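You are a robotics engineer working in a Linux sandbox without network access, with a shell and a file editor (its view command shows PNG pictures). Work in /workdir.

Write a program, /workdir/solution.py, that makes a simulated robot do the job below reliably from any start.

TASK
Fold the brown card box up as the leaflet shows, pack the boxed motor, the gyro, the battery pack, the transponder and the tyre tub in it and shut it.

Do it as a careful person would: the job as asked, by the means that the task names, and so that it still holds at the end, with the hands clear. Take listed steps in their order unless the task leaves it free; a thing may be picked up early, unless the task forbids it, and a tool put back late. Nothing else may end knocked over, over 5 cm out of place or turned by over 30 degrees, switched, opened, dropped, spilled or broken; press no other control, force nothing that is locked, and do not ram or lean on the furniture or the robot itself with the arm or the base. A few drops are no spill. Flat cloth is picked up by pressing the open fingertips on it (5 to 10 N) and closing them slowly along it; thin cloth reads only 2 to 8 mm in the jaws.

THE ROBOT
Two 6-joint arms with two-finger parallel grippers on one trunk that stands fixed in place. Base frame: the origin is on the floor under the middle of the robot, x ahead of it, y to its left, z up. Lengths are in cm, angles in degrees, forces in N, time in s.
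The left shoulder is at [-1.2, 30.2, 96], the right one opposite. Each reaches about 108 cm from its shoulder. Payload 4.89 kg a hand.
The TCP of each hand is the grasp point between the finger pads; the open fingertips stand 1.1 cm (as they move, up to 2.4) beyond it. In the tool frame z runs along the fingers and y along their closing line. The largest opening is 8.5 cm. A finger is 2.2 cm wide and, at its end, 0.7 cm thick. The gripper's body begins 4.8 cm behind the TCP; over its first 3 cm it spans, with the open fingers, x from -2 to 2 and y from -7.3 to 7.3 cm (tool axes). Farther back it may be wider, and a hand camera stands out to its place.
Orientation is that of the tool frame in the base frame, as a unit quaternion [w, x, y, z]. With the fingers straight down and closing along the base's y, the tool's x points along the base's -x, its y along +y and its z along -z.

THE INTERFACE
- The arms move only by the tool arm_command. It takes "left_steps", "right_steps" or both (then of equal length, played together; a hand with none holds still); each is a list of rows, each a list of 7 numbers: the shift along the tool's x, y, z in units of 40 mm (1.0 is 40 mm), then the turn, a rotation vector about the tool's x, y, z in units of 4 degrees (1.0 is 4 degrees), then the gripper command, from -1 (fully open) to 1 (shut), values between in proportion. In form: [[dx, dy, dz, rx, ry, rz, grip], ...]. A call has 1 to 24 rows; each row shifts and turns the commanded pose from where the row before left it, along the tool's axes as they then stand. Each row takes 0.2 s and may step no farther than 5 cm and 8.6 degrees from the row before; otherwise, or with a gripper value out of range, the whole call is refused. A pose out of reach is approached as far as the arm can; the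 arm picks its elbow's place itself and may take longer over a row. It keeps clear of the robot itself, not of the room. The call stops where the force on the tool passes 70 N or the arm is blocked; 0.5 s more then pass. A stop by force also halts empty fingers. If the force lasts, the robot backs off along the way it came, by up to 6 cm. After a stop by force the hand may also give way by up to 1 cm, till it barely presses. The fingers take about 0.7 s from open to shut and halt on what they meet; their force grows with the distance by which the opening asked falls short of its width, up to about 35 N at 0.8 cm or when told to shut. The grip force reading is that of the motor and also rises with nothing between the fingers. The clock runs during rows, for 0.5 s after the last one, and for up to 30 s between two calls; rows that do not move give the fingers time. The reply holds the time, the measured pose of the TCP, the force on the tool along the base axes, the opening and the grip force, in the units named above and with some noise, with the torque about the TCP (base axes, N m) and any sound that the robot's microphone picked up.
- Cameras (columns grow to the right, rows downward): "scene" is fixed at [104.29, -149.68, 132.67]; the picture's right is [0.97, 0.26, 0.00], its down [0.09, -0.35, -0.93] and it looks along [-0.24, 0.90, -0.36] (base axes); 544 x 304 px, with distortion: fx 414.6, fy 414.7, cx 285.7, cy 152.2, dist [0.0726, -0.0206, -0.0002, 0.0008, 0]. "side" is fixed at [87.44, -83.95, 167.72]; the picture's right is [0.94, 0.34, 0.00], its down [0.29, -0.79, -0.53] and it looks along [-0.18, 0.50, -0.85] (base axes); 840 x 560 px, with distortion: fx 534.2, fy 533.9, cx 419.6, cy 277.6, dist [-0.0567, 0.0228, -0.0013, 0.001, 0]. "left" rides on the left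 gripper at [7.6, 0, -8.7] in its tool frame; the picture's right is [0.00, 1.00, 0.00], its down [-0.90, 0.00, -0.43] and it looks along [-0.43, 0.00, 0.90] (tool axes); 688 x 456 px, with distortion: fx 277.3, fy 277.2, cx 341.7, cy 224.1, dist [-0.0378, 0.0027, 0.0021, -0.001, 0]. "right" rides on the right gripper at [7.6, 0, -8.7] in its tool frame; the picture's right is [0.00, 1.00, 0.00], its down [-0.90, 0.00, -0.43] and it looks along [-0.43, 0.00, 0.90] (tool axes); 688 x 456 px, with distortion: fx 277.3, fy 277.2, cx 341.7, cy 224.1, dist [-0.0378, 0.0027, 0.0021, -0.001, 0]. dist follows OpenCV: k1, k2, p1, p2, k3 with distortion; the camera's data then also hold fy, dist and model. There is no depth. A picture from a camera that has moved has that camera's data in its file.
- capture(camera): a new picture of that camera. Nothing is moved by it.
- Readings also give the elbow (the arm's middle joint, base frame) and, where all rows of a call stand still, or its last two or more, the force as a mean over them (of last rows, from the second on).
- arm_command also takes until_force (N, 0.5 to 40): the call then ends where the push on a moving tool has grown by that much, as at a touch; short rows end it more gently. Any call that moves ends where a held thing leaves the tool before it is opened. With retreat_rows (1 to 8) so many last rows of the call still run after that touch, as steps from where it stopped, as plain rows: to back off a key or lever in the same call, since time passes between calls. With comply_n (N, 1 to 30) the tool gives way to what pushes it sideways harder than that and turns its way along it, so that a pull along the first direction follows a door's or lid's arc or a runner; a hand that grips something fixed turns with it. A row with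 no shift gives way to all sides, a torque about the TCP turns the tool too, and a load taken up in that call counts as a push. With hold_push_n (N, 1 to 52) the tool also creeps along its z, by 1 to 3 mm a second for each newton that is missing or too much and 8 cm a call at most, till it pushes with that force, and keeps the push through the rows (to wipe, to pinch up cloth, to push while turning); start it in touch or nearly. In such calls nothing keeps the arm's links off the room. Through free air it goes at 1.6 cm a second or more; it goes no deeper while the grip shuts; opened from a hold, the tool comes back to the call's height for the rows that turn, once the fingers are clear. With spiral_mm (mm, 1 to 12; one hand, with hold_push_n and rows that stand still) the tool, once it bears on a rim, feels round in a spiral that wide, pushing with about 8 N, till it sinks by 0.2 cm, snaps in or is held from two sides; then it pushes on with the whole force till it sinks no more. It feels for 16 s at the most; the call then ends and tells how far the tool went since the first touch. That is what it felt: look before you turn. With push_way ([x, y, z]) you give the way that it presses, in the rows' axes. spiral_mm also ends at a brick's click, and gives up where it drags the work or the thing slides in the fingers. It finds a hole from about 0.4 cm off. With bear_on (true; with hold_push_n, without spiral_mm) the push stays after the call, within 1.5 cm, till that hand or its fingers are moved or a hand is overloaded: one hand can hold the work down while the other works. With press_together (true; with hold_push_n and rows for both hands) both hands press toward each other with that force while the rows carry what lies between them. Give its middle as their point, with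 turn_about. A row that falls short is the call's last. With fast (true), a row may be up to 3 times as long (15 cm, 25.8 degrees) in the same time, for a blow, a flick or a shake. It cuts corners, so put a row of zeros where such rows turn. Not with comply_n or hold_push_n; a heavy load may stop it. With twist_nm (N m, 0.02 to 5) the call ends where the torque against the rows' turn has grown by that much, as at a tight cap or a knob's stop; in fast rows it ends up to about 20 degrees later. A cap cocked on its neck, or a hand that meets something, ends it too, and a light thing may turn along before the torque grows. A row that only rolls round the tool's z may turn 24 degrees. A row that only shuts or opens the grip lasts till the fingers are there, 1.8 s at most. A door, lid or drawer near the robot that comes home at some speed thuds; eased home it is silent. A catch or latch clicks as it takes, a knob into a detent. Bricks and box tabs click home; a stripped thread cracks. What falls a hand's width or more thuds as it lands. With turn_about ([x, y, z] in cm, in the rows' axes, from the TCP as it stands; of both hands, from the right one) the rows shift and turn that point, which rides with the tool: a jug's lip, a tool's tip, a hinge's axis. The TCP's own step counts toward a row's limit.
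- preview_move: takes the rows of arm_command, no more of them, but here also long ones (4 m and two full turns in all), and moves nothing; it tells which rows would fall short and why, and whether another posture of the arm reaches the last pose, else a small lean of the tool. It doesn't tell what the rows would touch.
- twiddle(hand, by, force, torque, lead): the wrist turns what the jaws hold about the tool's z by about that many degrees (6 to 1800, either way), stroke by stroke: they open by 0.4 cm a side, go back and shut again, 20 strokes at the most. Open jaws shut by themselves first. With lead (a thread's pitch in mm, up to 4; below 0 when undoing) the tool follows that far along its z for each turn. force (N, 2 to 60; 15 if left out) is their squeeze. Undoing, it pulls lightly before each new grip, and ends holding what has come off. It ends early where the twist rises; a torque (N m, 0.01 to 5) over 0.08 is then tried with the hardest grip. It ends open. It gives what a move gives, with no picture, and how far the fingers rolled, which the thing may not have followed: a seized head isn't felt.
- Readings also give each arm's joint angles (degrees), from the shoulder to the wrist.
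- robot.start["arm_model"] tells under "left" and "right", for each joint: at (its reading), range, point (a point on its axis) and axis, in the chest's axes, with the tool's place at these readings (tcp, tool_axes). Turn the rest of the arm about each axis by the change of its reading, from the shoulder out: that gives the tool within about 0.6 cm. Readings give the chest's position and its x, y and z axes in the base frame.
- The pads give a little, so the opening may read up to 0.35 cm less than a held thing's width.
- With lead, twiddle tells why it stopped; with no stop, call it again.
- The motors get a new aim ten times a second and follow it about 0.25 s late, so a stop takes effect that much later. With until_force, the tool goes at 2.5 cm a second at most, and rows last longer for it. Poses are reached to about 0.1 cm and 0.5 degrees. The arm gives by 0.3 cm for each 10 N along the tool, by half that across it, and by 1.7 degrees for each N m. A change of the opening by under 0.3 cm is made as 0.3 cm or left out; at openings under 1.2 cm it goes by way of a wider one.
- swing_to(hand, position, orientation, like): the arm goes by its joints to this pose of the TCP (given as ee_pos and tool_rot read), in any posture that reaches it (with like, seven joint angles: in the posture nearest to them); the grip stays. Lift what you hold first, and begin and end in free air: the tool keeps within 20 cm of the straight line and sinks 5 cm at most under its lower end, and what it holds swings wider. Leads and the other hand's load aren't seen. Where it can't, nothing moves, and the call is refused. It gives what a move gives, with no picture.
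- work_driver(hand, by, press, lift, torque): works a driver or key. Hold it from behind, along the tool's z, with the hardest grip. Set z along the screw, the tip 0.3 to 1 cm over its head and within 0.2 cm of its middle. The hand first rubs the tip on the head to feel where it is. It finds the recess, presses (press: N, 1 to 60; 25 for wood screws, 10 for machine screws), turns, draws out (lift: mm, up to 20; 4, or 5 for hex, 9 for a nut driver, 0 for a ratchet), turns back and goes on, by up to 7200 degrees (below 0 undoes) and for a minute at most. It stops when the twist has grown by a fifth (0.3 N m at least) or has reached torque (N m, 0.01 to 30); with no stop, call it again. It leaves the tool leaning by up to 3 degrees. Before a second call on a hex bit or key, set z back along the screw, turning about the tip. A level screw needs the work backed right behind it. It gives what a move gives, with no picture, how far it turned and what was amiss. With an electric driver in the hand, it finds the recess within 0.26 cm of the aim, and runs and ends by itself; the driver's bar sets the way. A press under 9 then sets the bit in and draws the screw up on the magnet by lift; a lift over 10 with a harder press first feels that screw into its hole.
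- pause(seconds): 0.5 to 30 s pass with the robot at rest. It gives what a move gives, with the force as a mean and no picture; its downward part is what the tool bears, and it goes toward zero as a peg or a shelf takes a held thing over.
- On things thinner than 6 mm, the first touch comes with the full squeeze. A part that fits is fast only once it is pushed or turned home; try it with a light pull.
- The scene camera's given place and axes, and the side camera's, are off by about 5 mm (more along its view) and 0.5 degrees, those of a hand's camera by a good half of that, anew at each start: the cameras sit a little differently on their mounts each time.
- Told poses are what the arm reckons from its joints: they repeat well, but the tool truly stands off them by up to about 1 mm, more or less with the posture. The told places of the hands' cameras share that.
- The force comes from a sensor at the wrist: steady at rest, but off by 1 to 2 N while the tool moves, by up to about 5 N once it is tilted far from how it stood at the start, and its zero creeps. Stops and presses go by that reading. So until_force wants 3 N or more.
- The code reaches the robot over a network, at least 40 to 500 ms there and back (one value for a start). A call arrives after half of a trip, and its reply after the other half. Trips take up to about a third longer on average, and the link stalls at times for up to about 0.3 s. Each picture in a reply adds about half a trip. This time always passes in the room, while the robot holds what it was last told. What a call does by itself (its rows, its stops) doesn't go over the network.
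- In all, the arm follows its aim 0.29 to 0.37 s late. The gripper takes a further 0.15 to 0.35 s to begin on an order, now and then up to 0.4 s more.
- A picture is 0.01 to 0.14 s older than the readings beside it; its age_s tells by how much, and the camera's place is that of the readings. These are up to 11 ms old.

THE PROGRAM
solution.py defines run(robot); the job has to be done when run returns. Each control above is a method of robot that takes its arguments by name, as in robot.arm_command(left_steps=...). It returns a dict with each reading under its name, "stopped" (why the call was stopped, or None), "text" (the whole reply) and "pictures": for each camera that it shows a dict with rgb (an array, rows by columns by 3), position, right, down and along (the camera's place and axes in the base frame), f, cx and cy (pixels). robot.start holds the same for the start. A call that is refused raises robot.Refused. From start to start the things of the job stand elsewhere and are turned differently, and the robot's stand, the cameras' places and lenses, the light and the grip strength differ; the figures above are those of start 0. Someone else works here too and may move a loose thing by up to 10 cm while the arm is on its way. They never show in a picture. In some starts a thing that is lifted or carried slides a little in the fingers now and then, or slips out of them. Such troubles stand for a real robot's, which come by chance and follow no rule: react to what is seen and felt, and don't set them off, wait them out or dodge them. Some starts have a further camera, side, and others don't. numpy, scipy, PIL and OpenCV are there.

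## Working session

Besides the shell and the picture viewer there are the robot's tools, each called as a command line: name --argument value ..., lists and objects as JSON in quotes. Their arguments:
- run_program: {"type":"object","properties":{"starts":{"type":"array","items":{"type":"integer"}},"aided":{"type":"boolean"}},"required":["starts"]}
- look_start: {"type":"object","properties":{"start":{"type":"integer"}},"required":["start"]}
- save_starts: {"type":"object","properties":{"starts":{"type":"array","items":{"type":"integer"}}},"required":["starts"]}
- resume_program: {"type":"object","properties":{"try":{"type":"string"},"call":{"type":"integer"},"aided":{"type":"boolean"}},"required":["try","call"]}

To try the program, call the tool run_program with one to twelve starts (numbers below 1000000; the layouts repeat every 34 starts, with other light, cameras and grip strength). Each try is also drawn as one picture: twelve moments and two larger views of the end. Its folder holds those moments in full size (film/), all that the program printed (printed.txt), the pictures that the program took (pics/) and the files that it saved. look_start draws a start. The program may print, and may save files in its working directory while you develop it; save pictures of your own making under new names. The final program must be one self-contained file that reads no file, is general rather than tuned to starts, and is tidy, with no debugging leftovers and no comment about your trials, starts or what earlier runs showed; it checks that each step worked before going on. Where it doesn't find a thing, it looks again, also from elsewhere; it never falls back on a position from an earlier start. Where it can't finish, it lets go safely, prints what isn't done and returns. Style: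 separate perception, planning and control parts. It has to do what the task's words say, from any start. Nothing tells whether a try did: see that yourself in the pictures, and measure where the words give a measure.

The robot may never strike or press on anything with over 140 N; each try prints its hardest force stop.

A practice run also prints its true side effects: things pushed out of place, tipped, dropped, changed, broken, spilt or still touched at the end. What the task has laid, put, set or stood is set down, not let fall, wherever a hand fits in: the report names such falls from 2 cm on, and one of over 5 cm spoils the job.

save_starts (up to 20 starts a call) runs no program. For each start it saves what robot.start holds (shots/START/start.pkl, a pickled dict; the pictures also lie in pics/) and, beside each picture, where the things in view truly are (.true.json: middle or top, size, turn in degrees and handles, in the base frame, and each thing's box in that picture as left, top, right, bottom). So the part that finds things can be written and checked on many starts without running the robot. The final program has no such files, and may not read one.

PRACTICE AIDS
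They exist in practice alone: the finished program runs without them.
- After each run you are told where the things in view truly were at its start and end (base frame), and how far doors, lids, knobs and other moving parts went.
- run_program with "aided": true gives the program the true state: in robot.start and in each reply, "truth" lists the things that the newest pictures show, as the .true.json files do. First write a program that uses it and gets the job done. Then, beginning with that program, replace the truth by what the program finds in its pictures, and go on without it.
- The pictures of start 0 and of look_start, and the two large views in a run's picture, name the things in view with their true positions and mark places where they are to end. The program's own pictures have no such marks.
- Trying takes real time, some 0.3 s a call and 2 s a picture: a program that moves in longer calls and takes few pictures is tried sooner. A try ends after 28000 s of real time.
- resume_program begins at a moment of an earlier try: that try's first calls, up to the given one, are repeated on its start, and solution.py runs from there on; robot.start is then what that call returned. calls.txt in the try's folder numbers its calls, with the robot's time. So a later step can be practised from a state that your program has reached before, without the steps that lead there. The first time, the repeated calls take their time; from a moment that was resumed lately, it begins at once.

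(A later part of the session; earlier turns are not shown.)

```bash
cd /workdir; cat src/c_arm.py src/g_control.py
```

```text
# ======================================================================================
# Model of the arms and the room
# ======================================================================================

TABLE_HEIGHT = 74.0
OPEN = 8.5
PAD_HALF_WIDTH, FINGER_THICKNESS = 1.1, 0.7
UPPER_ARM, FOREARM, SHOULDER_SHIFT, WRIST_SHIFT, WRIST_LINK, TOOL_LENGTH = 42.5, 39.2, 13.8, 13.35, 10.0, 24.21
MIRROR = {"left": -1.0, "right": 1.0}
SHOULDER = {"left": np.array([6.0, 42.0, 96.0]), "right": np.array([6.0, -42.0, 96.0])}
JOINT_LOW = np.array([-120.0, -70.0, 16.0, -55.0, 14.0, -171.0])
JOINT_HIGH = np.array([120.0, 100.0, 143.0, 262.0, 164.0, 171.0])
FINGER_BALLS = 4
CAMERA_PLACE, CLEAR_SIGHT = np.array([7.6, 0.0, -8.7]), 11.5


def other(hand):
    return HANDS[1 - HANDS.index(hand)]


def tip_length(width):
    """How far the fingertips stand beyond the TCP at this opening."""
    return np.sqrt(5.715 ** 2 - (np.asarray(width) / 2 - 0.54) ** 2) - 3.25


@dataclass
class Waypoint:
    """A pose of the TCP with the opening of the fingers."""
    place: np.ndarray
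    width: float

    def moved(self, motion):
        return Waypoint(motion @ self.place, self.width)

    def shifted(self, by):
        return Waypoint(shifted(self.place, by), self.width)

    def opened(self, width):
        return Waypoint(self.place, width)

    def drawn_back(self, by):
        return self.shifted(-by * self.place[:3, 2])

    def rolled(self):
        """The same grip with the two fingers changed over."""
        return Waypoint(self.place @ pose(np.zeros(3), turn(Z, 180)), self.width)


def fingertip_at(point, along, closing, width, finger=0):
    """Puts the end of one pad (finger 1 or -1), or the middle between them (0), at a point."""
    rotation = frame(along, closing)
    return Waypoint(pose(point - rotation @ [0, finger * width / 2, tip_length(width)], rotation), width)


def refined_together(paths, step, angle):
    """Paths of one length, with waypoints added in step so that none lies farther than step or angle from the last."""
    results = [[path[0]] for path in paths]
    for index in range(len(paths[0]) - 1):
        legs = [path[index:index + 2] for path in paths]
        count = int(np.max([np.divide(gap(start.place, end.place), (step, angle)) for start, end in legs]) - 1e-6) + 1
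        for result, (start, end) in zip(results, legs):
            result += [Waypoint(blend(start.place, end.place, share), start.width + share * (end.width - start.width))
                       for share in np.arange(1, count) / count] + [end]
    return results


def refined(path, step, angle):
    return refined_together([path], step, angle)[0]


def arm_plane(hand, swivel):
    """The way that the arm points, and the way from it to the robot's middle."""
    angle = MIRROR[hand] * swivel
    zero = np.zeros_like(angle)
    return (np.stack([cos(angle), sin(angle), zero], -1),
            MIRROR[hand] * np.stack([-sin(angle), cos(angle), zero], -1))


def arm_chain(hand, joints):
    """Points and directions along the arm, and the TCP's poses, for rows of six joint angles."""
    out, inward = arm_plane(hand, joints[:, 0])

    def pointing(angle):
        return out * sin(angle)[:, None] + Z * cos(angle)[:, None]

    pitch = joints[:, 1] + joints[:, 2] - joints[:, 3] + 90
    link = pointing(pitch)
    elbow = SHOULDER[hand] + UPPER_ARM * pointing(joints[:, 1])
    wrist = elbow + FOREARM * pointing(joints[:, 1] + joints[:, 2])
    along = pointing(pitch + 90) * sin(joints[:, 4:5]) + inward * cos(joints[:, 4:5])
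    roll = MIRROR[hand] * joints[:, 5:6]
    x_axis = -link * cos(roll) - np.cross(along, link) * sin(roll)
    places = np.tile(np.eye(4), (len(joints), 1, 1))
    places[:, :3, :3] = np.stack([x_axis, np.cross(along, x_axis), along], -1)
    places[:, :3, 3] = wrist + WRIST_SHIFT * inward + WRIST_LINK * link + TOOL_LENGTH * along
    return elbow, wrist, inward, link, places


def joints_for(hand, places, slack=0.0):
    """Joint angles for poses of the TCP; rows of NaN where the arm cannot work in comfort."""
    places = np.asarray(places)
    along = places[:, :3, 2]
    centre = places[:, :3, 3] - TOOL_LENGTH * along - SHOULDER[hand]
    with np.errstate(invalid="ignore"):
        aside = np.arcsin(WRIST_SHIFT / np.hypot(centre[:, 0], centre[:, 1]))
        swivel = np.degrees(MIRROR[hand] * np.arctan2(centre[:, 1], centre[:, 0]) - aside)
        out, inward = arm_plane(hand, swivel)
        pitch = np.degrees(np.arctan2((along * out).sum(1), along[:, 2])) - 90
        link = out * sin(pitch)[:, None] + Z * cos(pitch)[:, None]
        wrist = centre - WRIST_LINK * link
        ahead, above = (wrist * out).sum(1), wrist[:, 2]
        elbow = np.degrees(np.arccos((ahead ** 2 + above ** 2 - UPPER_ARM ** 2 - FOREARM ** 2)
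                                     / (2 * UPPER_ARM * FOREARM)))
        lift = np.degrees(np.arctan2(ahead, above)
                          - np.arctan2(FOREARM * sin(elbow), UPPER_ARM + FOREARM * cos(elbow)))
        x_axis = places[:, :3, 0]
        roll = np.arctan2(-(x_axis * np.cross(along, link)).sum(1), -(x_axis * link).sum(1))
        joints = np.stack([swivel, lift, elbow, (lift + elbow - pitch + 166.5) % 360 - 76.5,
                           np.degrees(np.arccos((along * inward).sum(1))),
                           MIRROR[hand] * np.degrees(roll)], -1)
        fine = ((joints > JOINT_LOW - slack) & (joints < JOINT_HIGH + slack)).all(1) & (ahead > 20 - slack / 4)
    joints[~fine] = np.nan
    return joints


def gripper_balls(widths):
    """Balls in the tool frame that cover the gripper and its camera; the fingers come first."""
    half, tip = widths / 2, tip_length(widths)
    knuckle, crank = (half + 1.7, tip - 5.2), (5.6 + 0.24 * half, -6.4 - 0.56 * half)
    paired = [(half + 0.5, tip - 1.0, 1.15), (half + 0.9, tip - 3.0, 1.4), (*knuckle, 1.7), (*crank, 1.3),
              ((knuckle[0] + crank[0]) / 2, (knuckle[1] + crank[1]) / 2, 1.5), (2.0, -7.2, 2.4)]
    balls = [(0, side * y, z, radius) for y, z, radius in paired for side in (1, -1)]
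    balls += [(0, 0, z, 4.1) for z in (-11.5, -15.0, -19.5, -24.2, -28.0)]
    balls += [(-4.4, 0, -10.3, 2.6), (5.2, 0, -11.3, 1.4), (8.3, 0, -10.0, 2.3)]
    centres = np.stack([np.stack(np.broadcast_arrays(widths, *ball[:3])[1:], -1) for ball in balls], 1)
    return centres, np.array([ball[3] for ball in balls])


def arm_balls(hand, joints, widths):
    """Centres (postures x balls x 3) and radii of balls that cover the whole arm."""
    elbow, wrist, inward, link, places = arm_chain(hand, joints)
    local, radii = gripper_balls(np.broadcast_to(np.asarray(widths, float), len(joints)))
    gripper = np.einsum("nij,nkj->nki", places[:, :3, :3], local) + places[:, None, :3, 3]
    shoulder = np.broadcast_to(SHOULDER[hand], elbow.shape)
    links = [(wrist + WRIST_SHIFT * inward + at * link, 4.2) for at in (-2.5, 2.0, 6.0)]
    links += [(wrist + at * inward, 4.3) for at in (-2.5, 3.0, 8.0)]
    links += [(wrist + share * (elbow - wrist), 4.6) for share in np.arange(0.14, 0.9, 0.14)]
    links += [(elbow + at * inward, 6.4) for at in (0.0, 6.0, 12.5, 18.7)]
    links += [(elbow + share * (shoulder - elbow) + SHOULDER_SHIFT * inward, 6.2) for share in (0.2, 0.4, 0.6, 0.8, 1.0)]
    links += [(shoulder, 8.0), (shoulder - 10 * Z, 8.0)]
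    return (np.concatenate([gripper, np.stack([centre for centre, _ in links], 1)], 1),
            np.concatenate([radii, [radius for _, radius in links]]))


def block(place, low, high):
    """A cuboid given by two corners in the axes of place: its middle's pose and its half sizes."""
    low, high = np.asarray(low, float), np.asarray(high, float)
    return place @ pose((low + high) / 2), np.abs(high - low) / 2


def block_clearance(balls, blocks):
    """For each posture, the least distance between its balls and the blocks."""
    centres, radii = balls
    least = np.full(len(centres), np.inf)
    for place, half in blocks:
        outside = np.maximum(np.abs((centres - place[:3, 3]) @ place[:3, :3]) - half, 0)
        least = np.minimum(least, (np.sqrt((outside ** 2).sum(-1)) - radii).min(1))
    return least


def ball_clearance(balls, others):
    """For each posture, the least distance between its balls and all postures of the others."""
    centres, radii = balls
    far, far_radii = others[0].reshape(-1, 3), np.tile(others[1], len(others[0]))
    least = []
    for part in np.array_split(centres, 1 + centres.size * len(far) // 6_000_000):
        squares = (part ** 2).sum(-1)[..., None] + (far ** 2).sum(-1) - 2 * part @ far.T
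        least.append(((np.sqrt(np.maximum(squares, 0)) - far_radii).min(2) - radii).min(1))
    return np.concatenate(least)


@dataclass
class Room:
    """The table's frame has its origin at a front corner, x along the front edge and y toward the wall."""
    table: np.ndarray
    leaflet: np.ndarray

    LENGTH, DEPTH, WALL = 100.0, 50.0, 50.2
    LEAFLET_SIZE, LEAFLET_LEAN = (42.0, 30.4), 18.0

    @property
    def top(self):
        return self.table[2, 3]

    def inside(self, points):
        """How far points lie inside the rim of the table top."""
        x, y, _ = np.moveaxis(carry(np.linalg.inv(self.table), points), -1, 0)
        return np.minimum(np.minimum(x, self.LENGTH - x), np.minimum(y, self.DEPTH - y))

    def fixtures(self):
        width, height = self.LEAFLET_SIZE
        sheet = self.leaflet @ pose(np.zeros(3), turn(X, -self.LEAFLET_LEAN))
        return [block(self.table, (-150, self.WALL, -100), (250, self.WALL + 50, 200)),
                block(sheet, (-width / 2, 0, 0), (width / 2, 15, height))]

    def slab(self):
        return block(self.table, (0, 0, -4), (self.LENGTH, self.DEPTH, 0))

    def clearance(self, balls):
        """The least distance of each posture from the wall, the leaflet, the table and the chest."""
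        centres, radii = balls
        above_table = 3 * ((centres[:, FINGER_BALLS:, 2] - radii[FINGER_BALLS:]).min(1) - self.top)
        chest = [block(np.eye(4), (-11, -57, 60), (20, 57, 79.8))]
        return np.minimum.reduce([above_table, block_clearance(balls, self.fixtures()),
                                  block_clearance((centres[:, :-2], radii[:-2]), chest)])


# ======================================================================================
# Control
# ======================================================================================

MOST_ROWS = 24
HOLD_FORCE, SLIDE_FORCE = 30.0, 15.0
STIFFNESS = 23.0
NARROWEST_PART, LOCKED_WALL = 1.4, 1.15


class Arms:
    """Moves the arms along waypoints and keeps track of what they were told."""

    def __init__(self, robot):
        self.robot = robot
        self.readings, self.sounds = dict(robot.start), ""
        self.aim = {hand: Waypoint(self.place(hand), min(OPEN, self.width(hand))) for hand in HANDS}

    def place(self, hand):
        w, x, y, z = self.readings[f"{hand}_tool_rot"]
        return pose(self.readings[f"{hand}_ee_pos"], Rotation.from_quat([x, y, z, w]).as_matrix())

    def width(self, hand):
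        return self.readings[f"{hand}_width"]

    def force(self, hand):
        return np.array(self.readings[f"{hand}_force"], float)

    def balls(self, hand):
        angles = self.readings[f"{hand}_joint angles"]
        return arm_balls(hand, np.array([[*angles[:2], *angles[3:]]], float), self.aim[hand].width)

    def call(self, control, **arguments):
        try:
            reply = control(**arguments)
        except self.robot.Refused as refusal:
            raise Trouble(f"the robot refused: {refusal}") from refusal
        self.readings.update(reply)
        return reply

    def look(self, camera):
        return self.call(self.robot.capture, camera=camera)["pictures"][camera]

    @staticmethod
    def row(start, end):
        shift = start.place[:3, :3].T @ (end.place[:3, 3] - start.place[:3, 3]) / 4
        return [*map(float, shift), *map(float, turn_between(start.place, end.place) / 4),
                float(np.clip(1 - 2 * end.width / OPEN, -1, 1))]

    def move(self, paths, step=4.5, angle=8.0, wait=0, until=None):
        """The hands follow their paths in step, then wait so many rows; with until, returns whether they met something."""
        options = {"until_force": until} if until else {}
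        paths = {hand: [*path, *path[-1:] * wait] for hand, path in paths.items()}
        while all(paths.values()):
            paths = dict(zip(paths, refined_together([[self.aim[hand], *path] for hand, path in paths.items()], step, angle)))
            rows = {f"{hand}_steps": [self.row(*leg) for leg in zip(path, path[1:MOST_ROWS + 1])] for hand, path in paths.items()}
            reply = self.call(self.robot.arm_command, **rows, **options)
            self.sounds += " ".join(re.findall(r"heard: (.*)", reply["text"]))
            stopped, short = reply["stopped"] or "", "out of reach" in reply["text"]
            last = min([len(*list(rows.values())[:1]), *map(int, re.findall(r"row (\d+)", stopped)[:1])])
            for hand, path in paths.items():
                self.aim[hand] = Waypoint(self.place(hand), path[last].width) if stopped or short else path[last]
            if stopped and len(paths) == 1:
                self.take_up_aim(other(*paths))
            if until and stopped and "left the tool" not in stopped:
                return True
            if short or (stopped and "left the tool" not in stopped):
                raise Trouble(stopped or "a pose was out of reach")
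            paths = {hand: path[last + (not stopped):] for hand, path in paths.items()}
        return False

    def follow(self, hand, path, **options):
        return self.move({hand: path}, **options)

    def take_up_aim(self, hand):
        """A stop makes both hands forget their aims; this gives the bystander its aim and its push back."""
        aim, self.aim[hand] = self.aim[hand], Waypoint(self.place(hand), self.aim[hand].width)
        if gap(aim.place, self.place(hand))[0] > 0.25:
            self.follow(hand, [aim], step=0.6, wait=1)

    def settle(self, hand):
        """In free air: takes out what the hand stands off its aim, and returns the force that it reads."""
        aim = self.aim[hand]
        self.aim[hand] = Waypoint(self.place(hand), aim.width)
        self.follow(hand, [aim], wait=2)
        return self.force(hand)

    def grip(self, hand, width, wait=3):
        self.follow(hand, [self.aim[hand].opened(width)], wait=wait)

    def press(self, hand, way, force, unloaded, most=1.8):
        """Moves the aim along way till the hand pushes with this force."""
        moved = 0.0
        for _ in range(5):
            missing = force + np.dot(self.force(hand) - unloaded, way)
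            if abs(missing) < 0.08 * force + 1:
                return True
            further = min(missing / STIFFNESS, most - moved)
            moved += further
            self.follow(hand, [self.aim[hand].shifted(further * way)], step=0.3, wait=3)
        return False


class Hands:
    """Brings the hands to their work without touching anything on the way."""

    def __init__(self, arms, room):
        self.arms, self.room = arms, room
        self.hold = None

    def try_travel(self, hand, goal, blocks):
        self.arms.aim[hand] = Waypoint(self.arms.place(hand), self.arms.aim[hand].width)
        path = plan_travel(self.room, hand, self.arms.aim[hand], goal, blocks, self.arms.balls(other(hand)))
        if path:
            self.arms.follow(hand, path, wait=2)
        return path is not None

    def make_way(self, hand, work, blocks):
        """Takes a hand that is not needed out of the space that the other will work in, if it can."""
        if self.hold and self.hold[0] == hand:
            self.let_go()
        return any(self.try_travel(hand, place, blocks) for place in rest_places(self.room, hand, self.arms.aim[hand], work))

    def reach(self, hand, path, blocks, keep_free=None):
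        """Brings the hand to the start of a path, with the other arm out of the way; returns whether it could."""
        if self.hold and self.hold[0] == hand:
            self.let_go()
        work = balls_at(hand, refined(path, 2.5, 12))
        if keep_free:
            work = joined(work, keep_free)
        if ball_clearance(self.arms.balls(other(hand)), work).min() < ENOUGH_ROOM + ARM_GAP:
            if not self.make_way(other(hand), work, blocks):
                return False
        if self.try_travel(hand, path[0], blocks):
            return True
        way = [self.arms.aim[hand], *(plan_travel(self.room, hand, self.arms.aim[hand], path[0], blocks) or [])]
        return (len(way) > 1 and self.make_way(other(hand), joined(work, balls_at(hand, way)), blocks)
                and self.try_travel(hand, path[0], blocks))

    def go_to_view(self, target, distance, blocks, hands=HANDS, wide=None, unlike=()):
        """Takes a camera to where it sees the target, from another side than the unlike views; returns its hand."""
        self.let_go()
        choices = []
        for hand in hands:
            bystander = self.arms.balls(other(hand))
            for cost, view in view_places(self.room, hand, self.arms.aim[hand], target, distance, blocks, wide, unlike)[:4]:
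                choices.append((cost + (ball_clearance(bystander, sight_balls(view, target))[0] < ENOUGH_ROOM), hand, view))
        for _, hand, view in sorted(choices, key=lambda choice: choice[0]):
            if self.reach(hand, [view], blocks, sight_balls(view, target)):
                return hand
        return None

    def bring(self, hand, path, blocks):
        if not self.reach(hand, path, blocks):
            raise Trouble(f"the {hand} arm has no free way")

    def bear_down(self, hand, point, force):
        """Comes down from above the point and presses on it."""
        self.arms.follow(hand, [point.shifted(0.8 * Z)], step=2.5, wait=2)
        unloaded = self.arms.settle(hand)
        self.arms.follow(hand, [point.shifted(-0.6 * force / STIFFNESS * Z)], step=0.4, wait=3)
        if not self.arms.press(hand, -Z, force, unloaded):
            raise Trouble(f"the {hand} hand does not bear on the card")

    def take_hold(self, hand, point):
        self.hold = (hand, point)
        self.bear_down(hand, point, HOLD_FORCE)

    def let_go(self):
        if self.hold:
            (hand, point), self.hold = self.hold, None
            self.arms.follow(hand, [point.shifted(0.5 * Z)], step=0.5)
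            self.arms.follow(hand, [point.shifted(HOLD_APPROACH * Z)], step=2.5)

    def lift_edge(self, hand, crease, place, rolled, press):
        """Feels for the flat panel's edge and lifts it; returns the box's place as the edge was felt."""
        def go(points, **options):
            self.arms.follow(hand, placed(points, place, rolled), **options)

        def pushed():
            return np.dot(self.arms.force(hand) - unloaded, outward)

        outward, edge = place[:3, :3] @ crease.outward, crease.pad((crease.length, 0))
        inside = self.room.inside(carry(place, crease.origin + crease.length * crease.outward))
        height = np.interp(inside, (-1.3, -0.9, 0.9, 1.3), (-0.2, 0.1, 0.1, -0.04))
        go([crease.pad((crease.length + 0.8, 0.7))], step=1.0, wait=2)
        unloaded = self.arms.settle(hand)
        go([crease.pad((crease.length + 0.5, height))], step=0.3, wait=3)
        height += max(0.0, (self.arms.force(hand) - unloaded)[2] - 2) / 30
        go([crease.pad((crease.length - 0.1, height))], step=0.15, wait=3)
        if not self.arms.press(hand, -outward, press, unloaded, most=1.0):
            raise Trouble("the finger does not meet the card's edge")
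        felt = np.dot((self.arms.aim[hand].place - edge.moved(place).place)[:3, 3], outward) + pushed() / STIFFNESS
        place = shifted(place, felt * outward)
        rise, leave = crease.lift(press / STIFFNESS)
        go(rise, step=0.3, wait=2)
        lifted = pushed() > 0.35 * press
        go(leave, step=1.0)
        if not lifted:
            raise Trouble("the edge slipped off the finger")
        return place

    def pinch_home(self, hand, path):
        """Pinches the rolled wall together, again if it sticks on the way; returns whether its tabs locked."""
        for _ in range(3):
            self.arms.sounds = ""
            self.arms.follow(hand, path, step=0.5, angle=3, wait=2)
            thickness = self.arms.width(hand)
            self.arms.grip(hand, path[0].width)
            locked = "click" in self.arms.sounds or 2 * CARD < thickness < LOCKED_WALL
            if locked or not LOCKED_WALL < thickness < path[0].width - 0.5:
                break
        if not locked:
            self.arms.grip(hand, OPEN)
        self.arms.follow(hand, [self.arms.aim[hand].shifted(FREE_HEIGHT * Z)], step=2.5, wait=2)
        return locked

    def work_together(self, paths):
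        """Both hands, the holding one too, go on along their paths in step."""
        self.hold = None
        self.arms.move(paths, step=0.35, angle=2, wait=8)

    def holds_part(self, hand):
        return self.arms.aim[hand].width == 0 and self.arms.width(hand) > NARROWEST_PART

    def take_part(self, transfer):
        hand, arms = transfer.hand, self.arms
        if arms.follow(hand, transfer.approach(), step=1.0, wait=1, until=7):
            raise Trouble(f"the fingers met something beside the {transfer.part.name}")
        arms.grip(hand, 0.0, wait=4)
        if not self.holds_part(hand) or arms.width(hand) > transfer.grasp.width + 0.8:
            raise Trouble(f"the fingers did not close on the {transfer.part.name}")

    def carry_part(self, hand, path):
        self.arms.follow(hand, [point.opened(0.0) for point in path], step=2.0, angle=6, wait=2)
        if not self.holds_part(hand):
            raise Trouble("the part slipped out of the fingers")

    def set_down(self, hand, point):
        """Lowers the part till it stands and lets go, unless it meets nothing, or something well above the point."""
        arms, point = self.arms, point.opened(0.0)
        stands = (arms.follow(hand, [point.shifted(0.9 * Z)], step=1.0, wait=2, until=6)
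                  or arms.follow(hand, [point.shifted(-1.6 * Z)], step=0.15, wait=2, until=4))
        if not stands or (arms.place(hand) - point.place)[2, 3] > 1.4:
            raise Trouble("the part cannot be set down in its place")
        arms.grip(hand, arms.width(hand) + 1.0)
        arms.follow(hand, [arms.aim[hand].shifted(HOLD_APPROACH * Z)], step=1.5, wait=2)

    def transfer(self, transfer):
        """Takes a part to the transfer's goal, or puts it back if it cannot be set down there."""
        hand, (start, *way, goal) = transfer.hand, transfer.carriage()
        self.take_part(transfer)
        try:
            self.carry_part(hand, way)
            self.set_down(hand, goal)
        except Trouble:
            if self.holds_part(hand):
                here = self.arms.aim[hand]
                self.carry_part(hand, [here.shifted((way[0].place - here.place)[2, 3] * Z), way[0]])
                self.set_down(hand, start)
            raise

    def withdraw(self):
        """Lets go of the card, and lifts both hands clear of the table as far as they can."""
        for hand in sorted(HANDS, key=lambda hand: bool(self.hold) and hand == self.hold[0]):
            with suppress(Trouble):
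                if self.hold and hand == self.hold[0]:
                    self.let_go()
                else:
                    self.lift_clear(hand)

    def lift_clear(self, hand):
        """Sets down and lets go of whatever is between the fingers, and lifts the hand."""
        if self.holds_part(hand):
            here = self.arms.aim[hand]
            self.arms.follow(hand, [here.shifted((self.room.top - here.place[2, 3]) * Z)], step=0.4, until=5)
        if self.arms.width(hand) > self.arms.aim[hand].width + 0.15:
            self.arms.grip(hand, min(OPEN, self.arms.width(hand) + 1.5))
        start = self.arms.aim[hand]
        rise = self.room.top + 1.5 * FREE_HEIGHT - start.place[2, 3]
        for by in (rise, rise / 2) if rise > 0 else ():
            path = [start.drawn_back(min(by, 2.0)), start.drawn_back(min(by, 2.0)).shifted(by * Z)]
            sweep = sweep_of(self.room, hand, path)
            if sweep and sweep.room > 0:
                return self.arms.follow(hand, path, step=1.5)
```

```bash
cd /workdir; cat src/d_perception.py
```

```text
# ======================================================================================
# Perception
# ======================================================================================

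CARD_WARMTH = 0.41


class Picture:
    """A camera's picture; mount is what the camera stands off the place that the robot tells."""

    def __init__(self, camera, shot, mount=np.eye(4)):
        self.camera, self.rgb = camera, np.asarray(shot["rgb"], np.float32)
        axes = Rotation.from_matrix(np.column_stack([shot["right"], shot["down"], shot["along"]])).as_matrix()
        self.told = pose(shot["position"], axes)
        self.place = self.told @ mount
        self.lens = np.array([[shot["f"], 0, shot["cx"]], [0, shot.get("fy", shot["f"]), shot["cy"]], [0, 0, 1]])
        self.distortion = np.array(shot.get("dist", np.zeros(5)), float)
        self.tone = np.log(cv2.GaussianBlur(self.rgb, (0, 0), 0.8) + 6)
        red, green, blue = np.moveaxis(self.tone, -1, 0)
        self.warmth, self.lit = 2 * red - green - blue, self.tone.max(-1) > np.log(75)

    @property
    def eye(self):
        return self.place[:3, 3]

    def project(self, points, place=None):
        """The pixels of points in the base frame; NaN for those far outside the view."""
        place = self.place if place is None else place
        x, y, depth = np.moveaxis((points - place[:3, 3]) @ place[:3, :3], -1, 0)
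        depth = np.where((depth > 1) & (x * x + y * y < 5 * depth * depth), depth, np.nan)
        x, y = x / depth, y / depth
        k1, k2, p1, p2, k3 = self.distortion
        square = x * x + y * y
        scale = 1 + square * (k1 + square * (k2 + square * k3)) + 2 * (p1 * y + p2 * x)
        return np.stack([x * scale + p2 * square, y * scale + p1 * square], -1) * self.lens.diagonal()[:2] + self.lens[:2, 2]

    def on_level(self, pixels, height):
        """Where the rays through pixels meet the level plane at this height."""
        flat = cv2.undistortPoints(np.float64(pixels).reshape(-1, 1, 2), self.lens, self.distortion)[:, 0]
        rays = np.column_stack([flat, np.ones(len(flat))]) @ self.place[:3, :3].T
        return self.eye + rays * ((height - self.eye[2]) / np.minimum(rays[:, 2:], -1e-3))

    def over_table(self, room, height=0.0):
        """Which pixels look at the table top, and not at the leaflet."""
        rows, columns = self.lit.shape
        grid = np.stack(np.meshgrid(np.arange(2, columns, 4), np.arange(2, rows, 4)), -1)
        points = self.on_level(grid, room.top + height)
        sheet = hidden(self.eye, points, room.fixtures()[1:])
        mask = ((room.inside(points) > 0.5) & ~sheet).reshape(grid.shape[:2])
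        return cv2.resize(np.uint8(mask), (columns, rows), interpolation=cv2.INTER_NEAREST) > 0

    def table_warmth(self, region):
        """The table's warmth, from the two humps that it and the card make among the region's pixels."""
        bins = np.arange(-0.6, 1.4, 0.01)
        counts = np.histogram(self.warmth[region & self.lit], bins)[0] + 1e-3
        humps = np.sqrt(np.convolve(counts, cv2.getGaussianKernel(31, 4)[:, 0], "same"))
        pairs = humps + np.roll(humps, -round(CARD_WARMTH * 100))
        return bins[np.argmax(pairs * np.exp(-(bins[:-1] - 0.18) ** 2 / 0.5))]

    def colour(self, room):
        """Each pixel's colour against the table's, as a complex number: its angle is the hue, its size the vividness."""
        region = self.over_table(room)
        plain = region & self.lit & (np.abs(self.warmth - self.table_warmth(region)) < 0.08)
        colour = self.warmth + 1j * 3 ** 0.5 * (self.tone[..., 1] - self.tone[..., 2])
        return colour - colour[plain].mean() if plain.sum() > 200 else colour * 0

    def cardness(self, room):
        """1 where the card lies before the table, -1 on the bare table (less in deep shade), 0 where it cannot be told."""
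        region = self.over_table(room) & self.lit
        share = (self.warmth - self.table_warmth(region)) / CARD_WARMTH
        green, plain = self.tone[..., 1], region & (np.abs(share) < 0.2)
        shaded = green < (np.percentile(green[plain], 70) if plain.any() else 0) + np.log(0.62)
        return np.float32(np.clip(4 * share - 2, np.where(shaded, -0.7, -1), 1) * (region & (share > -1) & (share < 2.6)))


def sample(image, pixels):
    """The image's values at pixels; NaN outside it."""
    flat = np.float32(np.nan_to_num(pixels, nan=-9)).reshape(-1, 2)
    padded = np.resize(flat, (len(flat) // 1000 + 1, 1000, 2))
    values = cv2.remap(np.float32(image), padded, None, cv2.INTER_LINEAR, borderValue=(np.nan,) * 4)
    return values.reshape(-1, *image.shape[2:])[:len(flat)].reshape(*pixels.shape[:-1], *image.shape[2:])


def hidden(eye, points, blocks, short=0.0):
    """Which points lie behind one of the blocks, by more than short, when seen from eye."""
    result = np.zeros(len(points), bool)
    ends = 1 - short / np.linalg.norm(points - eye, axis=1)
    for place, half in blocks:
        start, rays = (eye - place[:3, 3]) @ place[:3, :3], (points - eye) @ place[:3, :3] + 1e-12
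        first, second = (-half - start) / rays, (half - start) / rays
        enters, leaves = np.minimum(first, second).max(1), np.maximum(first, second).min(1)
        result |= (enters < leaves) & (enters > 0) & (enters < ends)
    return result


def across(picture, points, directions):
    """The pixels of points on edges, and the picture's directions across these edges."""
    pixels = picture.project(points)
    along = picture.project(points + 0.1 * directions) - pixels
    return pixels, along[..., ::-1] * (1, -1) / (np.linalg.norm(along, axis=-1, keepdims=True) + 1e-9)


def contrast(picture, points, directions):
    """How plainly an edge runs through each point, from 0 to 1; NaN where the point is not in sight."""
    pixels, normals = across(picture, points, directions)
    tones = sample(picture.tone, pixels[..., None, :] + np.arange(-2.5, 3)[:, None] * normals[..., None, :])
    steps = np.abs(tones[..., 2:, :] - tones[..., :-2, :]).max((-1, -2))
    return np.where(tones.max((-1, -2)) > np.log(60), np.tanh(steps / 0.25), np.nan)


def nearest_drop(image, pixels, normals, reach):
    """Along each normal, where the image falls off most steeply, and by how much."""
    offsets = np.arange(-reach - 2, reach + 2.1, 0.5)
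    values = sample(image, pixels[:, None] + offsets[:, None] * normals[:, None])
    drops = np.nan_to_num(values[:, :-6] - values[:, 6:])
    weights = np.maximum(drops - 0.6 * drops.max(1, keepdims=True), 0)
    weights *= np.abs(np.arange(drops.shape[1]) - drops.argmax(1)[:, None]) <= 4
    found = weights @ offsets[3:-3] / (weights.sum(1) + 1e-9)
    return pixels + found[:, None] * normals, drops.max(1)


def best_place(place, points, scores, spans, steps):
    """Of the places on a grid of shifts and turns about place, that where the points score best."""
    along, aside, angles = (np.linspace(-span, span, 1 + 2 * round(span / step)) for span, step in zip(spans, steps))
    shifts = np.array(list(itertools.product(along, aside, [0])))
    best = (-np.inf, None)
    for angle in angles:
        found = scores(carry(place, shifts.reshape(-1, *[1] * (points.ndim - 1), 3) + points @ turn(Z, angle).T))
        if found.max() > best[0]:
            best = (found.max(), (*shifts[found.argmax(), :2], angle))
    return moved_on_table(place, best[1])


# ---- the table and the leaflet ---------------------------------------------------------

def paleness(picture):
    return picture.tone[..., 1] - 0.8 * picture.warmth


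def find_table(pictures):
    """The table's frame, from the pale rectangle of its size that stands out best in a view from above."""
    span = np.arange(-160.0, 161.0)
    points = np.stack([*np.meshgrid(span, span), np.full((len(span),) * 2, TABLE_HEIGHT)], -1)
    rims = np.zeros(points.shape[:2])
    for picture in pictures:
        pixels = picture.project(points)
        seen = np.where(sample(picture.lit, pixels) > 0.9, sample(paleness(picture), pixels), np.nan)
        slopes = np.nan_to_num(np.gradient(seen))
        slopes /= np.linalg.norm(slopes, axis=0) + 0.1
        rims -= np.gradient(slopes[0], axis=0) + np.gradient(slopes[1], axis=1)
    best = (-np.inf, None)
    for angle in np.arange(-180.0, 180.0):
        turned = cv2.warpAffine(rims, cv2.getRotationMatrix2D((160, 160), angle, 1), rims.shape)
        scores = cv2.boxFilter(turned, -1, (int(Room.LENGTH), int(Room.DEPTH)), anchor=(0, 0))[160:210, 80:220]
        row, column = np.unravel_index(scores.argmax(), scores.shape)
        if scores.max() > best[0]:
            best = (scores.max(), pose(TABLE_HEIGHT * Z, turn(Z, angle)) @ pose((column - 80.5, row - 0.5, 0)))
    return refine_table(pictures, best[1])


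def refine_table(pictures, table):
    """Fits the table's front edge and ends as the cameras above the table top show them."""
    corners = [(0, 0, 0), (Room.LENGTH, 0, 0), (Room.LENGTH, Room.DEPTH, 0), (0, Room.DEPTH, 0)]
    rim, directions = border(corners, 1.0)
    outward = np.cross(directions, Z)
    for reach in (14, 6, 3):
        marks = []
        for picture in pictures:
            behind = ((carry(np.linalg.inv(table), picture.eye) - rim) * outward).sum(1) < 0
            used = behind & (outward[:, 1] < 0.5) & (outward[:, 0] < 0.5)
            pixels, normals = across(picture, carry(table, rim[used]), directions[used] @ table[:3, :3].T)
            found, drops = nearest_drop(paleness(picture), pixels, -normals, reach)
            fine = (drops > 0.2) & (sample(picture.lit, found - 3 * normals) > 0.5)
            marks.append((picture, rim[used][fine], found[fine], normals[fine]))

        def misfit(change):
            return np.concatenate([change / 20, *(
                np.nan_to_num(((picture.project(carry(moved_on_table(table, change), points)) - found) * normals).sum(1))
                for picture, points, found, normals in marks)])

        table = moved_on_table(table, least_squares(misfit, np.zeros(3), loss="cauchy", f_scale=reach / 3).x)
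    return table


def find_leaflet(pictures, table):
    """The foot of the leaflet: a sheet, whiter than the table, that leans toward the wall."""
    width, height = Room.LEAFLET_SIZE
    rim, directions = border([(-width / 2, 0, 0), (width / 2, 0, 0), (width / 2, 0, height), (-width / 2, 0, height)], 1.5)
    margin = np.cross(directions, -Y)
    sheet = np.stack([rim - 0.6 * margin, rim + 0.9 * margin])[:, rim[:, 2] < 12] @ turn(X, -Room.LEAFLET_LEAN).T
    foot = table @ pose((Room.LENGTH / 2, 0.68 * Room.DEPTH, 0))
    paper = [np.where(picture.lit, np.clip(-picture.colour(Room(table, foot)).imag / 0.15, 0, 1), np.nan)
             for picture in pictures]

    def scores(points):
        pairs = [sample(image, picture.project(points)) for picture, image in zip(pictures, paper)]
        return sum(np.nan_to_num(pair[:, 0] - pair[:, 1]).sum(1) for pair in pairs)

    for spans, steps in (((26, 8, 12), (1.3, 1.0, 3.0)), ((1.5, 1.5, 3), (0.5, 0.3, 1.0))):
        foot = best_place(foot, sheet, scores, spans, steps)
    return foot


def find_room(pictures):
    table = find_table(pictures)
    return Room(table, find_leaflet(pictures, table))


# ---- the box ---------------------------------------------------------------------------

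def card_scores(pictures, images):
    """Scores rows of points by how many of them are seen on card rather than on the bare table."""
    def scores(points):
        return sum(np.nan_to_num(sample(image, picture.project(points))).sum(-1) for picture, image in zip(pictures, images))
    return scores


def outline_marks(picture, cardness, box, reach):
    """Points of the box that stand out against the table, with the pixels at which the picture shows them."""
    motions, covered, rims = box.motions(), np.zeros(cardness.shape, np.uint8), []
    for name, panel in PANELS.items():
        points, directions = panel.rim
        faces = carry(motions[name], np.stack([points - CREASE_HEIGHT * Z, points + CREASE_HEIGHT * Z]))
        pixels, normals = across(picture, faces, directions @ motions[name][:3, :3].T)
        rims.append((faces, pixels, normals[0]))
        known = pixels[np.isfinite(pixels).all(-1)]
        if len(known):
            cv2.fillConvexPoly(covered, cv2.convexHull(np.int32(16 * known)), 1, shift=4)
    faces, pixels, normals = (np.concatenate(column, -2) for column in zip(*rims))
    normals *= np.sign(sample(covered, pixels.mean(0) - 5 * normals) - sample(covered, pixels.mean(0) + 5 * normals))[:, None]
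    outer = np.int64(((pixels[1] - pixels[0]) * normals).sum(1) > 0), np.arange(len(normals))
    points, pixels = faces[outer], pixels[outer]
    found, _ = nearest_drop(picture.warmth, pixels, normals, reach)
    fine = ((sample(covered, pixels + 2 * normals) < 0.5) & (sample(cardness, found + 3.5 * normals) < -0.5)
            & (sample(cardness, found - 4 * normals) > 0.5))
    return carry(np.linalg.inv(box.place), points[fine]), found[fine], normals[fine]


def fit_box(pictures, images, box, doubt=1.0, mounts=None):
    """Moves the box, whose place has this doubt, till its outline lies on the pictures'.

    Returns it and how many points bear it out. With mounts, a dict by camera, the cameras' own errors are
    fitted too, and written into it.
    """
    cameras = sorted({picture.camera for picture in pictures}) if mounts is not None else []
    spread = np.array([doubt, doubt, 2 * doubt, 0.7] + [0.3] * 6 * len(cameras))
    change, start = np.zeros(len(spread)), box.place

    def mounts_after(change):
        return {camera: pose(error[:3], Rotation.from_rotvec(error[3:], degrees=True).as_matrix())
                for camera, error in zip(cameras, change[4:].reshape(-1, 6))}

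    def misses(change):
        place, errors = moved_on_table(start, change), mounts_after(change)
        for picture, (points, found, normals) in zip(pictures, marks):
            pixels = picture.project(carry(place, points), picture.told @ errors[picture.camera] if cameras else None)
            yield np.nan_to_num(((pixels - found) * normals).sum(1) + change[3]) / (1 + 0.7 * points[:, 2])

    def misfit(change, scale):
        return np.concatenate([change / spread, *(
            np.sign(miss) * scale * np.sqrt(np.log1p((miss / scale) ** 2) / (3 + len(miss) / 15)) for miss in misses(change))])

    for reach in (24, 12, 5, 3):
        marks = [outline_marks(picture, image, box, reach) for picture, image in zip(pictures, images)]
        change = least_squares(misfit, change, args=(reach / 3,)).x
        box = box.at(moved_on_table(start, change))
        if cameras:
            mounts.update(mounts_after(change))
            for picture in pictures:
                picture.place = picture.told @ mounts[picture.camera]
    return box, sum(int((np.abs(miss) < 1.5).sum()) for miss in misses(change))


def agreement(pictures, images, box):
    """How many points of the table show card under the box, and how many give the lie to the box's place."""
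    dots = box.dots()
    under = dots[dots[:, 2] < box.place[2, 3] + 1.0]
    around = carry(box.place, list(itertools.product(np.arange(-22.0, 23, 2), np.arange(-26.0, 39, 2), [0])))
    card, load = ([(place, half + max(1.2, 0.4 * (place - box.place)[2, 3])) for place, half in blocks]
                  for blocks in (box.blocks(), box.load_blocks()))
    right = wrong = 0
    for picture, image in zip(pictures, images):
        seen = sample(image, picture.project(under[~hidden(picture.eye, under, load)]))
        beside = sample(image, picture.project(around[~hidden(picture.eye, around, card)]))
        right, wrong = right + (seen > 0.5).sum(), wrong + (seen < -0.8).sum() + (beside > 0.8).sum()
    return right, wrong


def box_is_seen(pictures, images, box):
    right, wrong = agreement(pictures, images, box)
    return right > max(12, 8 * wrong)


def track_box(pictures, room, box):
    """The box as the pictures show it near its last place, or None if it is not there."""
    images = [picture.cardness(room) for picture in pictures]
    box, support = fit_box(pictures, images, box, 0.3)
    return box if support > 30 and box_is_seen(pictures, images, box) else None


def has_moved(picture, room, box):
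    """Whether the picture gives the lie to the box's place."""
    images = [picture.cardness(room)]
    right, wrong = agreement([picture], images, box)
    fitted, support = fit_box([picture], images, box)
    return wrong > 3 + 0.02 * right or (support > 30 and gap(fitted.place, box.place)[0] > 1.2)


def calibrate(pictures, room, box, mounts):
    """Fits the box and the hand cameras' errors together; returns the box and whether the pictures bear it out."""
    images, fitted = [picture.cardness(room) for picture in pictures], {}
    box, support = fit_box(pictures, images, box, mounts=fitted)
    seen = support > 100 and box_is_seen(pictures, images, box)
    if seen:
        mounts.update(fitted)
    return box, seen


def find_box(pictures, room, last=None):
    """The box, in a wide circle round where it last was, or else as a flat blank anywhere on the table; or None."""
    images, box = [picture.cardness(room) for picture in pictures], last or Box(np.eye(4))
    scores, dots = card_scores(pictures, images), box.at(np.eye(4)).dots()
    middle = (dots.min(0) + dots.max(0)) / 2 * (1, 1, 0)
    start = last.place @ pose(middle) if last else room.table @ pose((Room.LENGTH / 2, 0.38 * Room.DEPTH, 0))
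    place = best_place(start, dots[::2] - middle, scores, (21, 21, 70) if last else (42, 18, 180), (3, 3, 10))
    nears = [best_place(moved_on_table(place, (0, 0, angle)), dots - middle, scores, (4, 4, 10), (0.8, 0.8, 2)) @ pose(-middle)
             for angle in ((0,) if last else (0, 180))]
    fits = [fit_box(pictures, images, box.at(near)) for near in nears + ([last.place] if last else [])]
    fits = [(support, box) for box, support in fits if support > 40 and box_is_seen(pictures, images, box)]
    return max(fits, key=lambda fit: fit[0])[1] if fits else None


def fold_state(pictures, room, box, name, outcomes):
    """That one of the outcomes for which the pictures best bear out the panel and all that hangs on it."""
    moving, images = hanging_on(name), [picture.cardness(room) for picture in pictures]

    def score(folds):
        folded, total = box.folded(folds), 0.0
        motions, blocks = folded.motions(), folded.blocks()
        edges = np.concatenate([carry(motions[each], PANELS[each].free_rim[0]) for each in moving])
        along = np.concatenate([PANELS[each].free_rim[1] @ motions[each][:3, :3].T for each in moving])
        dots = np.concatenate([carry(motions[each], PANELS[each].dots) for each in moving])
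        for picture, image in zip(pictures, images):
            plain = np.where(hidden(picture.eye, edges, blocks, 0.8), np.nan, contrast(picture, edges, along))
            total += np.nansum(plain - 0.45) / len(edges) - (sample(image, picture.project(dots)) < -0.8).mean()
        return total

    return max(outcomes, key=score)


# ---- the parts -------------------------------------------------------------------------

def colour_blobs(picture, room, part):
    """The pixels of each patch of the part's colour that stands by itself over the table."""
    colour, region = picture.colour(room), picture.over_table(room, part.size[2] / 2)
    hue = np.angle(colour, deg=True) % 360
    region &= (hue > part.hues[0]) & (hue < part.hues[1]) & (picture.tone.max(-1) > np.log(45))
    likeness = (colour * np.exp(-1j * np.radians(np.mean(part.hues)))).real
    pixels_per_cm = picture.lens[0, 0] / (picture.eye[2] - room.top)
    joint, ring = (cv2.getStructuringElement(cv2.MORPH_ELLIPSE, (3 + 2 * int(reach * pixels_per_cm),) * 2)
                   for reach in (0.35, 0.9))
    for share in (1.0, 0.6):
        mask = region & (likeness > share * part.vividness)
        _, labels, stats, _ = cv2.connectedComponentsWithStats(cv2.dilate(np.uint8(mask), joint))
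        areas = stats[:, cv2.CC_STAT_AREA] / pixels_per_cm ** 2
        for label in np.flatnonzero((areas > 2) & (areas < 90)):
            patch = labels == label
            around = (cv2.dilate(np.uint8(patch), ring) > 0) & ~patch
            if (picture.lit & (likeness < 0.45 * np.median(likeness[patch & mask])))[around].mean() > 0.75:
                yield np.argwhere(patch & mask)[:, ::-1]


def find_part(picture, room, part, level=0.0):
    """The place of the part's foot and by how much it may be off, or None."""
    ways = np.array([heading(angle)[:2] for angle in range(0, 360, 15)])
    best = (None, np.inf)
    for blob in colour_blobs(picture, room, part):
        extent = (blob @ ways.T).max(0)
        middle = picture.on_level(blob.mean(0), room.top + level + part.size[2] / 2)[0]
        scale = np.dot(middle - picture.eye, picture.place[:3, 2]) / picture.lens[0, 0]
        start = pose((*middle[:2], room.top + level))

        def misfit(change):
            pixels = picture.project(carry(moved_on_table(start, change), part.corners))
            return np.nan_to_num((pixels @ ways.T).max(0) - extent, nan=99) * scale

        for angle in (0, 45, 90, 135):
            fit = least_squares(misfit, (0, 0, angle), x_scale=(1, 1, 20), max_nfev=20)
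            doubt = np.sqrt(np.mean(fit.fun ** 2)) + scale
            if doubt < min(best[1], 0.5 + 1.5 * scale):
                best = (moved_on_table(start, fit.x), doubt)
    return best if np.isfinite(best[1]) else None


def find_parts(pictures, room, parts):
    """The places of those parts that the pictures show, each from the picture that shows it best."""
    sightings = {part: list(filter(None, (find_part(picture, room, part) for picture in pictures))) for part in parts}
    return {part: min(seen, key=lambda sighting: sighting[1])[0] for part, seen in sightings.items() if seen}
```

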